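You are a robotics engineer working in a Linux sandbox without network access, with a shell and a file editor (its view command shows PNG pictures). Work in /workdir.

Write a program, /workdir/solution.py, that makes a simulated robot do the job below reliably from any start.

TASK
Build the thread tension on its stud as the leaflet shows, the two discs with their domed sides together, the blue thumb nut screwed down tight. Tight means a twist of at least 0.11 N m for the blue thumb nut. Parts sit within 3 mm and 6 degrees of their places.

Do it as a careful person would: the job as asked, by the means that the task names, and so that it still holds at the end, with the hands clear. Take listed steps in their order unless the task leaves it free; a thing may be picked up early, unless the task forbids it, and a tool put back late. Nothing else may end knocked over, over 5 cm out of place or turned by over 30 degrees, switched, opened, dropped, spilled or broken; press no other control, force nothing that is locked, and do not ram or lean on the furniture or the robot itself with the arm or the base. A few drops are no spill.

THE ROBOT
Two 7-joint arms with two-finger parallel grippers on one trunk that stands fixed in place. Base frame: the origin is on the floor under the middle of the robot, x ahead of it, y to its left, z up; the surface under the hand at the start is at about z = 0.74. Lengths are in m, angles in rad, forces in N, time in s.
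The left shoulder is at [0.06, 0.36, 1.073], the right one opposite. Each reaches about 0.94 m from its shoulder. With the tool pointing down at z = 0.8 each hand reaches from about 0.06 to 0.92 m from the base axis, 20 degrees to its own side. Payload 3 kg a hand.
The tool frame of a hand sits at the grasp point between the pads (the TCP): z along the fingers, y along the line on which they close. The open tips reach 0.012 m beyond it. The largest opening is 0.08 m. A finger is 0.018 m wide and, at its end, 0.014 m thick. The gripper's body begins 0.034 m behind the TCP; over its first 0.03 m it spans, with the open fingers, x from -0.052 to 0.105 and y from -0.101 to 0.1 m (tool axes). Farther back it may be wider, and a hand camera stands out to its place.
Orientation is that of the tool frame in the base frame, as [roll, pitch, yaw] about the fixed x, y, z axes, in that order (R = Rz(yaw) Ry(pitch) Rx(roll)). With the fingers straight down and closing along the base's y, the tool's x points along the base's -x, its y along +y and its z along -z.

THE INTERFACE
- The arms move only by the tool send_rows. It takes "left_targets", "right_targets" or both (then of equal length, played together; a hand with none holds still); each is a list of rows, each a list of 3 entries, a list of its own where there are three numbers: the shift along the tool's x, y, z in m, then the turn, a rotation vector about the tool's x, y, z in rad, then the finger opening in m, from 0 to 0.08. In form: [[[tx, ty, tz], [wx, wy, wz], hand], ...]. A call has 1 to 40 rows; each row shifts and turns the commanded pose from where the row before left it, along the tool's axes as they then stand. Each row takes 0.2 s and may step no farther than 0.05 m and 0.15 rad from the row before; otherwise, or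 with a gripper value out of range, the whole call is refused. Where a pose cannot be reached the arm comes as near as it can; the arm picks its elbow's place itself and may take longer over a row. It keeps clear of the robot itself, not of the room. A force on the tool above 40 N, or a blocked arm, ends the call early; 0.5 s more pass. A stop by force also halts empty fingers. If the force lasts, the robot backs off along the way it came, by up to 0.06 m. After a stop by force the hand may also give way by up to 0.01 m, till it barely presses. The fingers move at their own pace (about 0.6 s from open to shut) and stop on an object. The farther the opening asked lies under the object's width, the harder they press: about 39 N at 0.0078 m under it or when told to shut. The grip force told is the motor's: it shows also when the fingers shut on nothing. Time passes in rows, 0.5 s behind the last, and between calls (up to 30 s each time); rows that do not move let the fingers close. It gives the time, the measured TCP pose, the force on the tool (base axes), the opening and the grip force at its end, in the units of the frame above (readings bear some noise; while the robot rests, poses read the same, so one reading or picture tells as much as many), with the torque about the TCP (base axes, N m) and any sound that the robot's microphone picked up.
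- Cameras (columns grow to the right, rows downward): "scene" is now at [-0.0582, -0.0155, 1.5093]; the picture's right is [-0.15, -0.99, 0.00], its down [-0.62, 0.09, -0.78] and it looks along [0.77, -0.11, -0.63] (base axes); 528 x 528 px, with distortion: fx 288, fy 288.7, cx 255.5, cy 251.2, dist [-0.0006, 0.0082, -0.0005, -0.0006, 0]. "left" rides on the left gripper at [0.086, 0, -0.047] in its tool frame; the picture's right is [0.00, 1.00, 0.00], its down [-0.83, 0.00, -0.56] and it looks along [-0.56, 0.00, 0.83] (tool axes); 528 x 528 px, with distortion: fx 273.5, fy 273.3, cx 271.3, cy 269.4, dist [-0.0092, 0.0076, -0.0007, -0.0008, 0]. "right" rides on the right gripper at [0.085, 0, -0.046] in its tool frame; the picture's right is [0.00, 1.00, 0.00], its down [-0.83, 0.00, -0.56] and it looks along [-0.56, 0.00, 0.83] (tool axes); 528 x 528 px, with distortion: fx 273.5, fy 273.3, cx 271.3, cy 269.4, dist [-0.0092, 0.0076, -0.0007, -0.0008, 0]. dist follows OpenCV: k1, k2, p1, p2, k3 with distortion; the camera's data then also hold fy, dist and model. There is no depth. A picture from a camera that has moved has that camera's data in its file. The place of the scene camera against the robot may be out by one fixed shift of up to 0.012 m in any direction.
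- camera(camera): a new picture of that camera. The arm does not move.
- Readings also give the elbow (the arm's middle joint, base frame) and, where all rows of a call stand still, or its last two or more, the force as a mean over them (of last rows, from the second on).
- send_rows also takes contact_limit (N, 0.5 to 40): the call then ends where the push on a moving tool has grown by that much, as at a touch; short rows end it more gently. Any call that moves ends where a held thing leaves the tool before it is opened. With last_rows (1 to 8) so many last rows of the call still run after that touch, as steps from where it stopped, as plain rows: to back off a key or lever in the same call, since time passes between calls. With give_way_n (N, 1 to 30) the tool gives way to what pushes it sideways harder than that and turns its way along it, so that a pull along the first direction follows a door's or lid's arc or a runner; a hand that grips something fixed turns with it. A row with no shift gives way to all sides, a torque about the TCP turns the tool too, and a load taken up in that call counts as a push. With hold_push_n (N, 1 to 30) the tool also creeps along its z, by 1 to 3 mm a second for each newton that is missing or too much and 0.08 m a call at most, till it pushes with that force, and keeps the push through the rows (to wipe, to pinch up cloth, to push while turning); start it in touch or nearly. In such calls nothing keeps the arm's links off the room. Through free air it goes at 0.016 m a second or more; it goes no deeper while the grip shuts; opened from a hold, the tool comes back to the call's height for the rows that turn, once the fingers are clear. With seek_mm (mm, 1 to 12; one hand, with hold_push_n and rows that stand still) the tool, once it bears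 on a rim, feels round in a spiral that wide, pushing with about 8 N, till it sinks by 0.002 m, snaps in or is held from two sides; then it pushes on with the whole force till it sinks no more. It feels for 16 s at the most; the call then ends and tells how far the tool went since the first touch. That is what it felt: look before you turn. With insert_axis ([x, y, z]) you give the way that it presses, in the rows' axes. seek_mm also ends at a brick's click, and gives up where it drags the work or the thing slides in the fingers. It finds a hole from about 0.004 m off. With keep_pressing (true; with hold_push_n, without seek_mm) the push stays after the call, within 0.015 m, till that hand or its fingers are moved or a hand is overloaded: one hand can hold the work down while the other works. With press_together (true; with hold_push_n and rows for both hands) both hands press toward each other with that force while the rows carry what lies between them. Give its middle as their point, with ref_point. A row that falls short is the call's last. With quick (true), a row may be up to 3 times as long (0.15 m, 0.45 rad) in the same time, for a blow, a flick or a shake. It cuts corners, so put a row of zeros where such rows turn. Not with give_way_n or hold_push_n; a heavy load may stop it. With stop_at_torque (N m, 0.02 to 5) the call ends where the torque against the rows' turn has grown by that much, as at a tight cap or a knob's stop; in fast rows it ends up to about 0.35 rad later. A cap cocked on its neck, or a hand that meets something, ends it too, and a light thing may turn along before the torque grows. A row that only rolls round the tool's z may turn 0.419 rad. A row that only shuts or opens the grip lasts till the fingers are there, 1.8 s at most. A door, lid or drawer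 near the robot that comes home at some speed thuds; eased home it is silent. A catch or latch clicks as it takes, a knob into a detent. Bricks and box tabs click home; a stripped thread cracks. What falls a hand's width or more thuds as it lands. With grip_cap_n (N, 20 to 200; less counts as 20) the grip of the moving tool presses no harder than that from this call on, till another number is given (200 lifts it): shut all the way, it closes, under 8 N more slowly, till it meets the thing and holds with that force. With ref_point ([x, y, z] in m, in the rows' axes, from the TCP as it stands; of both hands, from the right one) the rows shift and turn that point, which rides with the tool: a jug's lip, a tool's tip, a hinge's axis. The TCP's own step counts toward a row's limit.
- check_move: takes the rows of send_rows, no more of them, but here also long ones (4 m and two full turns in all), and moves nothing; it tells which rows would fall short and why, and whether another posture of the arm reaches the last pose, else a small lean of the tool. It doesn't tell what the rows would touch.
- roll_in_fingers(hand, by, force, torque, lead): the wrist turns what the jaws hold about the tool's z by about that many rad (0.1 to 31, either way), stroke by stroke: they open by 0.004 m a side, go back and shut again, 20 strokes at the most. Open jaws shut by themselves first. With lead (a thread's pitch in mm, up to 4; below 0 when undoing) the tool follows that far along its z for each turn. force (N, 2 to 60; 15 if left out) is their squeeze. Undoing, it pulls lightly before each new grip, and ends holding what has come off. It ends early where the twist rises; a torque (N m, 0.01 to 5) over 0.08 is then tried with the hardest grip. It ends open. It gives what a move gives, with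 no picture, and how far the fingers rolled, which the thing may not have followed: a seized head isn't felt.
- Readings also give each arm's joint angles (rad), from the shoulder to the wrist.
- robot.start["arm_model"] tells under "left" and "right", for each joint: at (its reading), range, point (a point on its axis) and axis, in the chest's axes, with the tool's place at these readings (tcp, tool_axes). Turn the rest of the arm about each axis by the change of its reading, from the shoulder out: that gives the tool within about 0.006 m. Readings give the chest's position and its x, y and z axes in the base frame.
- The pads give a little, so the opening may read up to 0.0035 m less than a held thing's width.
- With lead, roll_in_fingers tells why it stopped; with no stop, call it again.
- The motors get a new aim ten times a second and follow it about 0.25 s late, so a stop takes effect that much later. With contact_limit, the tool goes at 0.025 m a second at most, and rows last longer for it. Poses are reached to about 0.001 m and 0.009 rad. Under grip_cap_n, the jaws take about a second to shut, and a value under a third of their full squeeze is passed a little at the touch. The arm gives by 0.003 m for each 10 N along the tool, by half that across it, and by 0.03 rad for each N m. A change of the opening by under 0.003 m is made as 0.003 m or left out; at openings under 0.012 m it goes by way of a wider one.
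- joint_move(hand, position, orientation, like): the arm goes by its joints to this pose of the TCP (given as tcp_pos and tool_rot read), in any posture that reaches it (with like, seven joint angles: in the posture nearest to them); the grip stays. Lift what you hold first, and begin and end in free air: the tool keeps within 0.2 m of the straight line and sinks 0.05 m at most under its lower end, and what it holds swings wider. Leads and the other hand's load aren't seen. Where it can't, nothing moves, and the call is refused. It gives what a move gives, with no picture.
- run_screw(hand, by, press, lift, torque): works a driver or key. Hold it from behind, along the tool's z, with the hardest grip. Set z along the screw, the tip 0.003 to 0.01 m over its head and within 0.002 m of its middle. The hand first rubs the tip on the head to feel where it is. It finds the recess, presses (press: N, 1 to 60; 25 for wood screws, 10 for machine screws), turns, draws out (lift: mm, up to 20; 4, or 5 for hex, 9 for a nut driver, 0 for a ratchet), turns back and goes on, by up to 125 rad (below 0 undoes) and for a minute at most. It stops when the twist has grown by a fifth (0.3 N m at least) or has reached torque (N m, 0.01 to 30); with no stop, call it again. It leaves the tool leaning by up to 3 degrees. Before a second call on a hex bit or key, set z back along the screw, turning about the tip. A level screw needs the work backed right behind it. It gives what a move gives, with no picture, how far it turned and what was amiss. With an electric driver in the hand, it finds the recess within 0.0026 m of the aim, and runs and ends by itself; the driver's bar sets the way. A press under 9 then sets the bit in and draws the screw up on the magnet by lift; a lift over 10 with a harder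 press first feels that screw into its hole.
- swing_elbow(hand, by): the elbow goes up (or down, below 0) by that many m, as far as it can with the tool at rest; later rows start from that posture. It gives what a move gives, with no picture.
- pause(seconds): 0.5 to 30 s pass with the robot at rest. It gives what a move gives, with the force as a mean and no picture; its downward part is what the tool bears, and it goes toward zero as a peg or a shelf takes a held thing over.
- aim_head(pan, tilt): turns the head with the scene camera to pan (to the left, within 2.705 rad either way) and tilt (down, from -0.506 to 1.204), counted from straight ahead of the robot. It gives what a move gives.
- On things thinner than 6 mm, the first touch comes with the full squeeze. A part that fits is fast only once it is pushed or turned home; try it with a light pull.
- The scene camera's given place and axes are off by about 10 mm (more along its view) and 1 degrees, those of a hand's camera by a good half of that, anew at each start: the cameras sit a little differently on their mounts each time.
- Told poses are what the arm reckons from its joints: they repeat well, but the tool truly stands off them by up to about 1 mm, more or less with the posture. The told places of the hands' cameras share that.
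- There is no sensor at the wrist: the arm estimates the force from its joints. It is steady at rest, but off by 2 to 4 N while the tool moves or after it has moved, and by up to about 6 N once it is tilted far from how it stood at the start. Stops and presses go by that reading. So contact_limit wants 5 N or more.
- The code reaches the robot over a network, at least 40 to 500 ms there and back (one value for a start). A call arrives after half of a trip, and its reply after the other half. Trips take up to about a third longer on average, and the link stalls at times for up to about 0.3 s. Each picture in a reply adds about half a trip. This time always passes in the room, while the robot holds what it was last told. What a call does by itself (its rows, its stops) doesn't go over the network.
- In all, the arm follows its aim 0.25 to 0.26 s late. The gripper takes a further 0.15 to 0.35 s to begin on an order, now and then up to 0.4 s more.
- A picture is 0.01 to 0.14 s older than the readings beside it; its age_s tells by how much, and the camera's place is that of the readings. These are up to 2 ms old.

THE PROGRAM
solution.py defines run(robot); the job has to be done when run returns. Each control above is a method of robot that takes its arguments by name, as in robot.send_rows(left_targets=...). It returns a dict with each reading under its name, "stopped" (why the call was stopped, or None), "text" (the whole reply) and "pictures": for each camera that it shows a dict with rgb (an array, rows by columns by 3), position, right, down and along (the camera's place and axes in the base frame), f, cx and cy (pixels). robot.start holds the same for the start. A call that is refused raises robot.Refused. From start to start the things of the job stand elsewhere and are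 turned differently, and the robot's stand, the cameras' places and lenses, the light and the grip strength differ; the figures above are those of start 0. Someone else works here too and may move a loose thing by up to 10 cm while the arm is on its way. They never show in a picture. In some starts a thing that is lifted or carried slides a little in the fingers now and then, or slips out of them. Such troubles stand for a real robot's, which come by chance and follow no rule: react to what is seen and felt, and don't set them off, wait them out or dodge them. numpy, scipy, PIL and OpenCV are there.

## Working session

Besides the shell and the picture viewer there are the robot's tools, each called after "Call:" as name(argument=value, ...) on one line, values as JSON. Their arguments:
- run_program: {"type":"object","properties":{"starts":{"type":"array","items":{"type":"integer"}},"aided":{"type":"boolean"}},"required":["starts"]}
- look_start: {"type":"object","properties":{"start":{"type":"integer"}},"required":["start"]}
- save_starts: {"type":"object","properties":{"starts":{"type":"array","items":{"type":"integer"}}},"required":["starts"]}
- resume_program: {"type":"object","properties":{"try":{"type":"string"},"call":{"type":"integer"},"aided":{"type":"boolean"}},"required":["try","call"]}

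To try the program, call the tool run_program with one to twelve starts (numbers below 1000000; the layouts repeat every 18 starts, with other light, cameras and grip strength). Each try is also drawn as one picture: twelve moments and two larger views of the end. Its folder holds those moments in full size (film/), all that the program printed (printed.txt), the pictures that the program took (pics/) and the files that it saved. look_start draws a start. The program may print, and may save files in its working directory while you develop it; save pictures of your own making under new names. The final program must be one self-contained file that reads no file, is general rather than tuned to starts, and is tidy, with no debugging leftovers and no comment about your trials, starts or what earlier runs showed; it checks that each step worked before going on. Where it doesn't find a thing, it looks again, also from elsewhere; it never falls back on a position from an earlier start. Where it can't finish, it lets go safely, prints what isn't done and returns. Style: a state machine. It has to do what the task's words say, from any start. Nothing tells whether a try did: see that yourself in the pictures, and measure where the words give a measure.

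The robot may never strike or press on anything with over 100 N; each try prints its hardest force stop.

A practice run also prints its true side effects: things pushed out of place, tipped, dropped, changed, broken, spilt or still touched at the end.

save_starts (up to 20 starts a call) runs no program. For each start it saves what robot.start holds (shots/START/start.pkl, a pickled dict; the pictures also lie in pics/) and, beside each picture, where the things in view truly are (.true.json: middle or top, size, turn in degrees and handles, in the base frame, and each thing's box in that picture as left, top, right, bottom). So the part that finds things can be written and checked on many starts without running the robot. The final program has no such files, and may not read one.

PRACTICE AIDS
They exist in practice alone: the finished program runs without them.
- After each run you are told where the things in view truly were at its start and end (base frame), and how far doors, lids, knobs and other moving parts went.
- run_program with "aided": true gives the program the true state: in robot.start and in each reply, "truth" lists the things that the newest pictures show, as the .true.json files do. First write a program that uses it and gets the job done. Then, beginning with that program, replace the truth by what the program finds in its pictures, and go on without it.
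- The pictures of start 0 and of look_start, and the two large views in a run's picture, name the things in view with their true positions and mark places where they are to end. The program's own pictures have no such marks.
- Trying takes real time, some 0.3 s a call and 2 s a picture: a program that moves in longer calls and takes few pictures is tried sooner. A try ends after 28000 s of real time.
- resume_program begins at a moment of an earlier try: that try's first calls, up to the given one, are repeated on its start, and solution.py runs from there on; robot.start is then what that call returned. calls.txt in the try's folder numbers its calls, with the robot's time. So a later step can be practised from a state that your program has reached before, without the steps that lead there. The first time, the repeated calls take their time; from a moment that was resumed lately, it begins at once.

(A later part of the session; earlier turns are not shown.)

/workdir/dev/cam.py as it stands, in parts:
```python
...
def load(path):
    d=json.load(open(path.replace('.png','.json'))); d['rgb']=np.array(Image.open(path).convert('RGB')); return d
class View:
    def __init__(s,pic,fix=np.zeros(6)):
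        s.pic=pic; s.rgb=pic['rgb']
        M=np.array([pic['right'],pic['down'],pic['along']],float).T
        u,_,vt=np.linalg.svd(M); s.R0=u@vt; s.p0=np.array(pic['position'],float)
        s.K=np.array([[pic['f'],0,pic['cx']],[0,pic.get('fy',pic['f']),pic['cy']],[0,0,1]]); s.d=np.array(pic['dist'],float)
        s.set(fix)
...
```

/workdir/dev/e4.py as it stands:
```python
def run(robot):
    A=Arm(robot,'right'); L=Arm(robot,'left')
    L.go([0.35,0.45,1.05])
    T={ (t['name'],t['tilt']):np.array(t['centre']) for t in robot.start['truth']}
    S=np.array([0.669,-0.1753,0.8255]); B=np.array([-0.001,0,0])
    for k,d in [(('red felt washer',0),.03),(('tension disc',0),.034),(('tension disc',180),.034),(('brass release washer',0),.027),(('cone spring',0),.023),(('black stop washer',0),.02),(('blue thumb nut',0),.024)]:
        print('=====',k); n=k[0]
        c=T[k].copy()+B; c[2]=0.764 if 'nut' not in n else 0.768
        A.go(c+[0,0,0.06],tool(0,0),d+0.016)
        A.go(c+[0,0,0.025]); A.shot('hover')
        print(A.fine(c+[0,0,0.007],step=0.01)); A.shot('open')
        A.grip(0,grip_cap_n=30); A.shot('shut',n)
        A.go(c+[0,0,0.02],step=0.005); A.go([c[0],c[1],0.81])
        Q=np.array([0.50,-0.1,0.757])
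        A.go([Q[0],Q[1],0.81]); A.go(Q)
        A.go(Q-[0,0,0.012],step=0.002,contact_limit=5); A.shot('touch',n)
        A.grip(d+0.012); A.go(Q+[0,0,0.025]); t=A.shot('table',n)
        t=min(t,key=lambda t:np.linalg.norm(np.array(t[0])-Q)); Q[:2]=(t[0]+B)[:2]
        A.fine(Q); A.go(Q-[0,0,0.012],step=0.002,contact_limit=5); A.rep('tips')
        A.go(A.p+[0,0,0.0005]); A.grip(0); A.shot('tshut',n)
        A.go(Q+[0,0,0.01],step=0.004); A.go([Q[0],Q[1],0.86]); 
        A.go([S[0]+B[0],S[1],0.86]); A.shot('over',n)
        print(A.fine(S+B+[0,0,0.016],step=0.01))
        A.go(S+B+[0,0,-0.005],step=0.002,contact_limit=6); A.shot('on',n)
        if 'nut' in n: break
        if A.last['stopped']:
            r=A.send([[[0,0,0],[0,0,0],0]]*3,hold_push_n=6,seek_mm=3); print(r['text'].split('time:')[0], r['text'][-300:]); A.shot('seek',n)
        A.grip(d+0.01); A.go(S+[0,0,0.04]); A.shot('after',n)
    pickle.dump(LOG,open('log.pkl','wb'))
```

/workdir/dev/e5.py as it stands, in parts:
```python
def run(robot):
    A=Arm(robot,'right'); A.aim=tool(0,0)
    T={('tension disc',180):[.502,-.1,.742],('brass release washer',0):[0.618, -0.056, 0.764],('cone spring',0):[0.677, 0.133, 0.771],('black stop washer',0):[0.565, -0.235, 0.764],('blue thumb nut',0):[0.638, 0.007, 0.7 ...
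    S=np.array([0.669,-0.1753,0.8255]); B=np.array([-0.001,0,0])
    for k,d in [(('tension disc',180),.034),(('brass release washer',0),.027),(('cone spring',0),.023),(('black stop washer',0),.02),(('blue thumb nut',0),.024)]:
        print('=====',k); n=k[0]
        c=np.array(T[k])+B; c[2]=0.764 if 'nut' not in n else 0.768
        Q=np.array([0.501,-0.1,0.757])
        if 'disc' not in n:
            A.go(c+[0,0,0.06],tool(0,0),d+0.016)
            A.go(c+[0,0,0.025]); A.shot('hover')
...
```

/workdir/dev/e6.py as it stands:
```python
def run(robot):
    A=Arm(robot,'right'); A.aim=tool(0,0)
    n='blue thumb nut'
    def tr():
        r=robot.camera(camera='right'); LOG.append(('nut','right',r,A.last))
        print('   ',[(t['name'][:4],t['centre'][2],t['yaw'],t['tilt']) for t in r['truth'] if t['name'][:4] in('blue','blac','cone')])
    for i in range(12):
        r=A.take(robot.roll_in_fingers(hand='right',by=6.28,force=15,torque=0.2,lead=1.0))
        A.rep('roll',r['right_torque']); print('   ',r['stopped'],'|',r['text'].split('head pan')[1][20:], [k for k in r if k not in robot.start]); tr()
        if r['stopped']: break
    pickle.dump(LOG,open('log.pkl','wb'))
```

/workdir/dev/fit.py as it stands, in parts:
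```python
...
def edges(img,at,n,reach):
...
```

View /tmp/a.png

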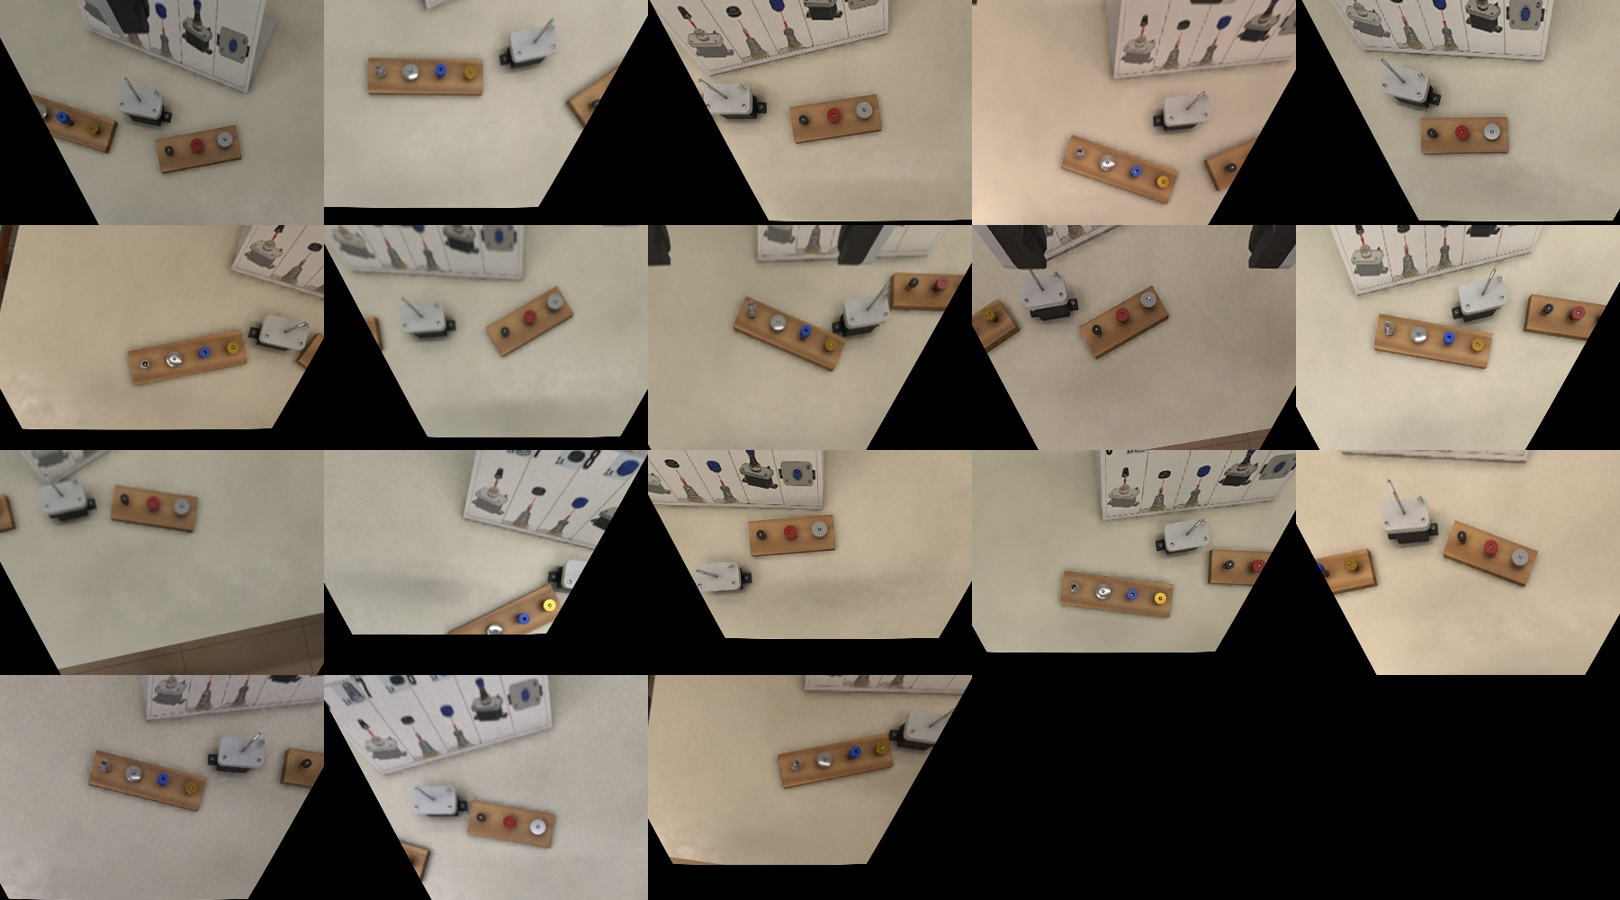

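View /tmp/b.png

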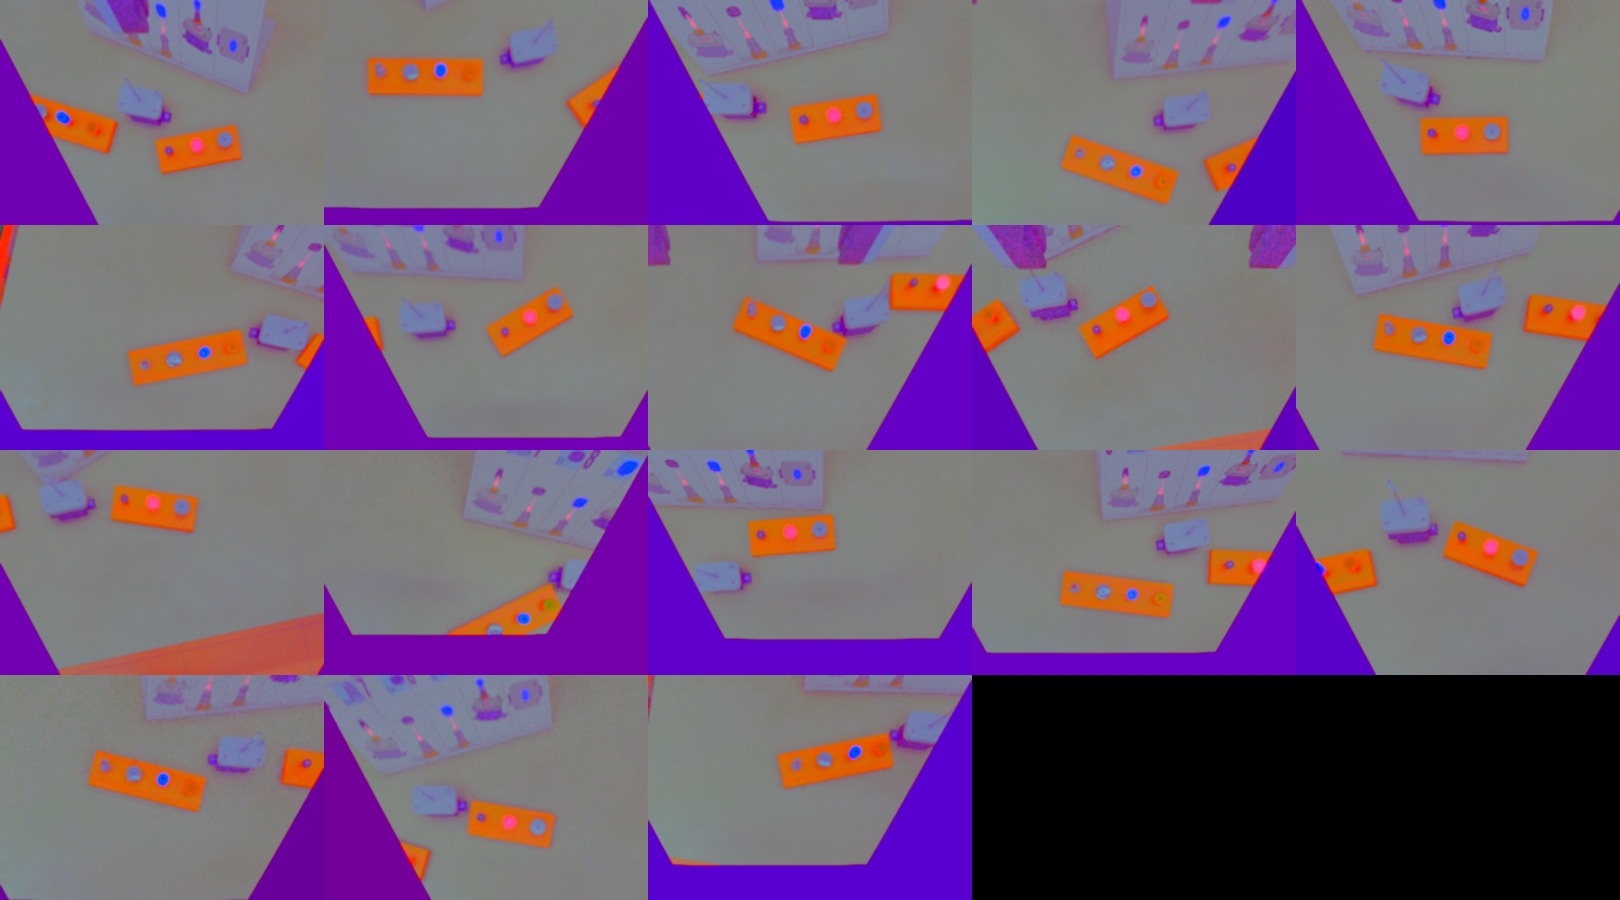

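```bash
cd /workdir/dev; cat > p1_geometry.py <<'EOF'
"""Builds the thread tension on its stud: felt, two discs dome to dome, brass washer, spring, stop washer, nut."""
from dataclasses import dataclass
from functools import cached_property

import cv2
import numpy as np
from scipy import ndimage
from scipy.spatial.transform import Rotation

UP = np.array([0.0, 0.0, 1.0])
DOWN_TOOL = np.diag([-1.0, 1.0, -1.0])


def turn(axis, angle):
    return Rotation.from_euler(axis, angle).as_matrix()


def rotvec(vector):
    return Rotation.from_rotvec(vector).as_matrix()


def upright(yaw=0.0):
    """Tool axes with the fingers straight down and the camera looking toward yaw."""
    return turn("z", yaw) @ DOWN_TOOL


def rings(profile, count=40):
    """Points of a body of revolution given as (radius, height) pairs."""
    angle = np.linspace(0, 2 * np.pi, count, endpoint=False)
    return np.vstack([np.c_[r * np.cos(angle), r * np.sin(angle), np.full(count, z)] for r, z in profile])


def rounded_rectangle(half_x, half_y, radius, z):
    arc = np.linspace(0, np.pi / 2, 7)
    return np.vstack([np.c_[sx * (half_x - radius) + radius * np.cos(arc + k * np.pi / 2),
                            sy * (half_y - radius) + radius * np.sin(arc + k * np.pi / 2), np.full(7, z)]
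                      for k, (sx, sy) in enumerate([(1, 1), (-1, 1), (-1, -1), (1, -1)])])


def bevelled(radius, low, high, bevel):
    return ((radius - bevel, low), (radius, low + bevel), (radius, high - bevel), (radius - bevel, high))


# ---------------------------------------------------------------- the things of the job

@dataclass(frozen=True)
class Part:
    name: str
    colour: str
    profile: tuple      # (radius, height) of its outline, from the underside up
    creases: tuple      # rings that show on its upper side
    grip_height: float  # where the TCP goes, above the underside

    @property
    def radius(self):
        return max(r for r, _ in self.profile)

    @property
    def height(self):
        return max(z for _, z in self.profile)


FELT = Part("red felt washer", "red", bevelled(0.0149, 0, 0.0042, 0.0006), ((0.0036, 0.0041),), 0.009)
DOME_UP = Part("tension disc, dome up", "steel", ((0.017, 0), (0.017, 0.0022), (0.005, 0.0044)),
               ((0.017, 0.0022), (0.0038, 0.0043)), 0.009)
DOME_DOWN = Part("tension disc, dome down", "steel", ((0.005, 0), (0.017, 0.0022), (0.017, 0.0044)),
                 ((0.017, 0.0044), (0.0038, 0.0043)), 0.009)
BRASS = Part("brass release washer", "brass", bevelled(0.0135, 0, 0.004, 0.0005), ((0.0038, 0.004),), 0.009)
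SPRING = Part("cone spring", "wire", ((0.0106, 0), (0.0113, 0.0008), (0.0076, 0.0167), (0.0069, 0.0175)), (), 0.009)
STOP = Part("black stop washer", "black", bevelled(0.010, 0, 0.004, 0.0006), (), 0.009)
NUT = Part("blue thumb nut", "blue", ((0.007, 0),) + bevelled(0.0119, 0.003, 0.012, 0.0006), ((0.0032, 0.0116),), 0.013)
LEAFLET_ORDER = (FELT, DOME_UP, DOME_DOWN, BRASS, SPRING, STOP, NUT)

TABLE_Z = 0.74                                  # first guess; measured again from the stud's base
BOARD_TOP, PEG_TOP, PLATE_TOP = 0.010, 0.022, 0.038     # above the table
STUD_LENGTH = 0.048
PLATE = np.vstack([rounded_rectangle(0.0298, 0.0477, 0.012, z) for z in (0, -0.0074)])
STUD = ((0.003, 0), (0.003, STUD_LENGTH - 0.0011), (0.0019, STUD_LENGTH))

# The black pad of one finger in tool axes, y counted from half the opening, and its four sharp edges.
PAD = np.array([[-0.0077, 0.0025, -0.0063], [-0.0077, 0.0079, -0.0063], [0.0088, 0.0081, -0.006],
                [0.0088, 0.0094, -0.006], [0.0088, 0.0094, 0.0095], [0.0088, 0.002, 0.0095]])
PAD_EDGES = np.array([[0, 1], [1, 2], [3, 4], [4, 5], [6, 7], [7, 8], [9, 10], [10, 11]])
FINGER = np.array([[x, y, z] for x in (-0.01, 0.01)
                   for y, z in ((-0.001, 0.012), (0.015, 0.012), (-0.001, -0.007), (0.012, -0.036), (0.036, -0.036))])
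MOUNT_SPREAD = np.array([0.008, 0.008, 0.015, 0.01, 0.01, 0.01])    # how far a hand camera may sit off its told place


def both_fingers(points, opening):
    one = points + [0, opening / 2, 0]
    return np.vstack([one, one * [1, -1, 1]])


# ---------------------------------------------------------------- pictures

class View:
    """A picture with its camera. fix = the camera's shift and turn from its told place, in its own axes."""

    def __init__(self, picture, fix=np.zeros(6), mount=None, opening=0.08):
        self.rgb = np.ascontiguousarray(picture["rgb"])
        self.size = self.rgb.shape[0]
        u, _, vt = np.linalg.svd(np.array([picture["right"], picture["down"], picture["along"]], float).T)
        self.told_axes, self.told_place = u @ vt, np.array(picture["position"], float)
        self.focal = np.array([picture["f"], picture.get("fy", picture["f"])])
        self.centre = np.array([picture["cx"], picture["cy"]])
        self.dist = np.array(picture.get("dist", np.zeros(5)), float)
        self.fix, self.opening = fix, opening
        if mount is not None:
            self.tool_axes = self.told_axes @ mount[0].T
            self.tcp = self.told_place - self.tool_axes @ mount[1]

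    def camera(self, fix=None):
        fix = self.fix if fix is None else fix
        return self.told_axes @ rotvec(fix[3:]), self.told_place + self.told_axes @ fix[:3]

    def pixels(self, points, fix=None):
        axes, place = self.camera(fix)
        seen = (points - place) @ axes
        depth = np.maximum(seen[..., 2], 0.01)
        x, y = np.clip(seen[..., 0] / depth, -2, 2), np.clip(seen[..., 1] / depth, -2, 2)
        k1, k2, p1, p2, k3 = self.dist
        r2 = x * x + y * y
        gain = 1 + r2 * (k1 + r2 * (k2 + r2 * k3))
        return np.stack([x * gain + 2 * p1 * x * y + p2 * (r2 + 2 * x * x),
                         y * gain + 2 * p2 * x * y + p1 * (r2 + 2 * y * y)], -1) * self.focal + self.centre

    def from_tool(self, points):
        return points @ self.tool_axes.T + self.tcp

    def along_sight(self, point, z):
        """The point at height z that hides, or is hidden by, the given one."""
        place = self.camera()[1]
        return place + (point - place) * (z - place[2]) / (point[2] - place[2])

    def covered_by(self, bodies, margin=2):
        mask = np.zeros((self.size, self.size), np.uint8)
        for points in bodies:
            cv2.fillConvexPoly(mask, cv2.convexHull(self.pixels(points).round().astype(np.int32)), 1)
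        return cv2.dilate(mask, np.ones((2 * margin + 1,) * 2, np.uint8)) > 0

    @cached_property
    def hand_mask(self):
        mask = self.covered_by(np.split(self.from_tool(both_fingers(FINGER, self.opening)), 2))
        mask[int(self.pixels(self.from_tool(np.array([0.012, 0, -0.024])))[1]):] = True
        return mask

    @cached_property
    def soft(self):
        return cv2.GaussianBlur(self.rgb.astype(np.float32), (0, 0), 0.6)

    @cached_property
    def edge_maps(self):
        """How clearly an edge runs through each pixel, for eight directions of its normal."""
        blurred = cv2.GaussianBlur(self.soft, (0, 0), 1.0)
        gx, gy = (cv2.Sobel(blurred, cv2.CV_32F, *order) / 8 for order in ((1, 0), (0, 1)))
        xx, xy, yy = (gx * gx).sum(2), (gx * gy).sum(2), (gy * gy).sum(2)
        slope = [np.sqrt(np.abs(c * c * xx + 2 * c * s * xy + s * s * yy))
                 for c, s in ((float(np.cos(a)), float(np.sin(a))) for a in np.arange(8) * np.pi / 8)]
        return np.stack([np.tanh(np.maximum(slope[k] - slope[k - 4], 0) / 6) for k in range(8)])


# ---------------------------------------------------------------- fitting outlines to edges

def silhouette(pixels):
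    corners = cv2.convexHull(pixels.astype(np.float32), returnPoints=False).ravel()
    return np.c_[corners, np.roll(corners, -1)]


def closed_line(pixels):
    return np.c_[np.arange(len(pixels)), np.roll(np.arange(len(pixels)), -1)]


@dataclass
class Outline:
    """Lines of a model in one picture: corners(parameters) gives pixels, lines(pixels) the pairs that are joined."""
    view: View
    corners: object
    lines: object = silhouette
    hidden: np.ndarray = None

    def trace(self, parameters, gap=1.5):
        """Points along the lines in view: their pixels, their normals, and how they are mixed from the corners."""
        pixels = self.corners(parameters)
        pairs = self.lines(pixels)
        length = np.linalg.norm(pixels[pairs[:, 1]] - pixels[pairs[:, 0]], axis=1) + 1e-9
        ends = np.cumsum(length)
        way = np.arange(gap / 2, ends[-1], gap)
        k = np.searchsorted(ends, way)
        share = 1 - (ends[k] - way) / length[k]
        mix = np.zeros((len(k), len(pixels)))
        mix[np.arange(len(k)), pairs[k, 0]], mix[np.arange(len(k)), pairs[k, 1]] = 1 - share, share
        at = mix @ pixels
        normal = (pixels[pairs[k, 1]] - pixels[pairs[k, 0]])[:, ::-1] * [1, -1] / length[k, None]
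        shown = ((at > 4) & (at < self.view.size - 5)).all(1)
        if self.hidden is not None:
            shown[shown] = ~self.hidden[at[shown, 1].round().astype(int), at[shown, 0].round().astype(int)]
        return at[shown], normal[shown], mix[shown]


def nearest_edges(image, at, normal, reach):
    """Offset along each normal to the likeliest edge, and that edge's contrast."""
    steps = np.arange(-reach - 1, reach + 1.01, 0.5)
    profile = 0
    for side in (-1, 0, 1):
        where = (at + side * normal[:, ::-1] * [1, -1])[:, None] + steps[:, None] * normal[:, None]
        profile = profile + cv2.remap(image, where.astype(np.float32), None, cv2.INTER_CUBIC,
                                      borderMode=cv2.BORDER_REPLICATE) / 3
    slope, steps = np.linalg.norm(profile[:, 2:] - profile[:, :-2], axis=2), steps[1:-1]
    peaks = (slope[:, 1:-1] >= slope[:, :-2]) & (slope[:, 1:-1] > slope[:, 2:])
    merit = peaks * np.sqrt(slope[:, 1:-1]) * np.exp(-0.5 * (steps[1:-1] / reach) ** 2)
    k, row = merit.argmax(1) + 1, np.arange(len(at))
    before, top, after = slope[row, k - 1], slope[row, k], slope[row, k + 1]
    fraction = np.clip((before - after) / np.minimum(before - 2 * top + after, -1e-6), -1, 1)
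    return steps[k] + 0.25 * fraction, top * peaks.any(1)


def fit(outlines, expected, spread, start=None, reaches=(4, 3, 2, 1.5, 1.5)):
    """Parameters that lay the outlines on edges, and for each outline the share of it that lies on one."""
    expected, firmness = np.array(expected, float), np.array(spread, float) ** -2
    x = expected.copy() if start is None else np.array(start, float)
    for reach in reaches:
        rows, offsets, contrasts = [], [], []
        for outline in outlines:
            at, normal, mix = outline.trace(x)
            offset, contrast = nearest_edges(outline.view.soft, at, normal, reach) if len(at) else (np.zeros(0),) * 2
            moved = [mix @ outline.corners(x + step) - at for step in np.eye(len(x)) * 1e-6]
            rows.append(np.stack([(m * normal).sum(1) / 1e-6 for m in moved], 1))
            offsets.append(offset)
            contrasts.append(contrast)
        jacobian, offset = np.vstack(rows), np.concatenate(offsets)
        trust, step = np.clip((np.concatenate(contrasts) - 2) / 8, 0, 1), np.zeros(len(x))
        for power in (1, 1, 1, 2, 2, 2):
            weight = 2 * trust / (1 + ((offset - jacobian @ step) / (reach / 4)) ** 2) ** power
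            step = np.linalg.solve(jacobian.T @ (jacobian * weight[:, None]) + np.diag(firmness),
                                   jacobian.T @ (weight * offset) + firmness * (expected - x))
        x = x + step
    support = [np.mean((np.abs(o - r @ step) < 0.8) & (c > 3.5)) if len(o) else 0.0
               for r, o, c in zip(rows, offsets, contrasts)]
    return x, np.array(support)


def slide(outlines, x, directions, span):
    """Coarse search within span pixels: the parameters, changed along two directions, and how well they suit."""
    total, count = np.zeros((2 * span + 1,) * 2, np.float32), 0
    maps = outlines[0].view.edge_maps
    size = maps.shape[1]
    for outline in outlines:
        at, normal, _ = outline.trace(x, gap=2.5)
        bins = np.round(np.arctan2(normal[:, 1], normal[:, 0]) / (np.pi / 8)).astype(int) % 8
        for (u, v), k in zip(at.round().astype(int), bins):
            top, left = max(v - span, 0), max(u - span, 0)
            patch = maps[k, top:min(v + span + 1, size), left:min(u + span + 1, size)]
            total[top - v + span:, left - u + span:][:patch.shape[0], :patch.shape[1]] += patch
        count += len(at)
    v, u = np.unravel_index(total.argmax(), total.shape)
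    middle = lambda values: outlines[0].corners(values).mean(0)
    target = middle(x) + [u - span, v - span]
    for _ in range(2):
        response = np.stack([middle(x + 1e-4 * d) - middle(x) for d in directions], 1) / 1e-4
        x = x + np.linalg.lstsq(response, target - middle(x), rcond=None)[0] @ directions
    return x, total.max() / max(count, 1)


def pad_outline(view):
    """The finger pads, as a function of the camera's fix (the first six parameters)."""
    points = view.from_tool(both_fingers(PAD, view.opening))
    return Outline(view, lambda x: view.pixels(points, x[:6]), lambda pixels: PAD_EDGES)


def calibrate_on_pads(view):
    """The camera's fix from where the finger pads show, and how well they were seen."""
    outlines = [pad_outline(view)]
    guesses = [slide(outlines, np.array([0, 0, depth, 0, 0, 0]), np.eye(6)[:2], 60)
               for depth in np.arange(-0.036, 0.03, 0.002)]
    start = max(guesses, key=lambda guess: guess[1])[0]
    fix, support = fit(outlines, np.zeros(6), MOUNT_SPREAD * [2, 2, 2, 0.2, 0.2, 1], start)
    return fix, support[0]
EOF
cat > t_cal.py <<'EOF'
from p1_geometry import *
import pickle,time
np.set_printoptions(precision=1,suppress=True,linewidth=150)
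def mount_of(d,h):
    v=View(d['pictures'][h]); Rt=Rotation.from_euler('xyz',d[h+'_tool_rot']).as_matrix(); return Rt.T@v.told_axes, Rt.T@(v.told_place-d[h+'_tcp_pos'])
def start_view(s,h):
    d=pickle.load(open(f'../shots/{s}/start.pkl','rb')); v=View(d['pictures'][h],mount=mount_of(d,h)); v.fix,v.sup=calibrate_on_pads(v); v.mount=mount_of(d,h); return v
if __name__=='__main__':
  t=time.time()
  for s in range(18):
    print(s,*[f'{v.fix*1e3} {v.sup:.2f}' for v in (start_view(s,h) for h in('left','right'))])
  print((time.time()-t)/36)
EOF
python3 t_cal.py
```

```text
0 [ 6.1  3.6 -3.4 -0.4  0.3 12.6] 0.94 [  3.8  -3.  -16.2  -0.1   0.7   6.1] 0.99
1 [-3.2  0.4  4.6 -0.3  0.3 -2. ] 0.96 [-6.6  1.6  9.8 -0.2  1.1 10.8] 0.98
2 [-3.5  1.1 -1.  -0.3  0.3 -3.5] 0.97 [ 6.3 -7.8 10.3  0.1  0.5  5.1] 0.74
3 [ 3.   2.2 -2.7 -0.4  0.3  3.1] 0.99 [ 0.  -3.2 -1.2 -0.2  0.4 -2.4] 0.95
4 [-0.1  0.3 -2.4 -0.1 -0.3 -6. ] 0.92 [-3.3 -4.8  5.5 -0.2  0.4  6.7] 0.98
5 [ 5.8 -8.3 -3.3  0.1  0.1  4.7] 0.99 [ -0.6   0.7 -10.2   0.3   0.4   3.5] 0.99
6 [ -4.7   1.1 -10.7  -0.3   0.2  10.7] 0.97 [-3.8 -1.7 -5.8 -0.4  0.1  5.8] 0.85
7 [-0.1 -1.7 -9.7 -0.5 -0.1  2.7] 0.99 [ 1.9  6.2  0.6 -0.5  0.9 15.9] 0.98
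8 [-3.2  2.7  2.1 -0.4  0.2 -6.3] 0.92 [ 0.3  3.5  7.8 -0.7  0.7  1.3] 0.96
9 [ 2.5 -3.   2.3  0.3 -0.3  3.5] 0.98 [ 1.3 -5.5 -0.4 -0.3 -0.  11.8] 0.91
10 [-5.7  7.2 -8.6  0.2  0.1 -6.2] 0.99 [-2.1  2.7 -5.4 -0.2  0.5  3.7] 0.99
11 [ 1.3  3.8  6.7 -0.   0.5  0.2] 0.89 [-0.4  1.4 -4.   0.2 -0.4 -5.8] 0.98
12 [ -1.1   1.2  -2.8  -0.3  -0.3 -12.1] 0.96 [-1.   1.2 -0.8 -0.2  0.9 -0.1] 0.98
13 [ 3.6  9.4 -7.7 -0.1  0.5 -0.1] 0.95 [-1.8  5.2  2.1 -0.3  0.6  4.1] 0.98
14 [ 3.   0.5 -9.3  0.   0.2 -9.7] 0.99 [ 2.6 -3.6 14.7  0.6 -0.1 -2.3] 0.79
15 [ 0.4  1.6  0.6 -0.3 -0.   2.8] 0.98 [-2.3  2.9  9.5 -0.2  0.9  1.7] 0.91
16 [-1.   0.6 14.3  0.1 -0.   1.3] 0.83 [  1.4  -4.9 -10.9  -0.3   0.3   2.9] 0.98
17 [-0.   0.7 -4.6 -0.2 -0.3 -6.5] 1.00 [ 1.6 -4.5 -9.9 -0.4  0.2 -6. ] 0.97
0.07257884740829468
```

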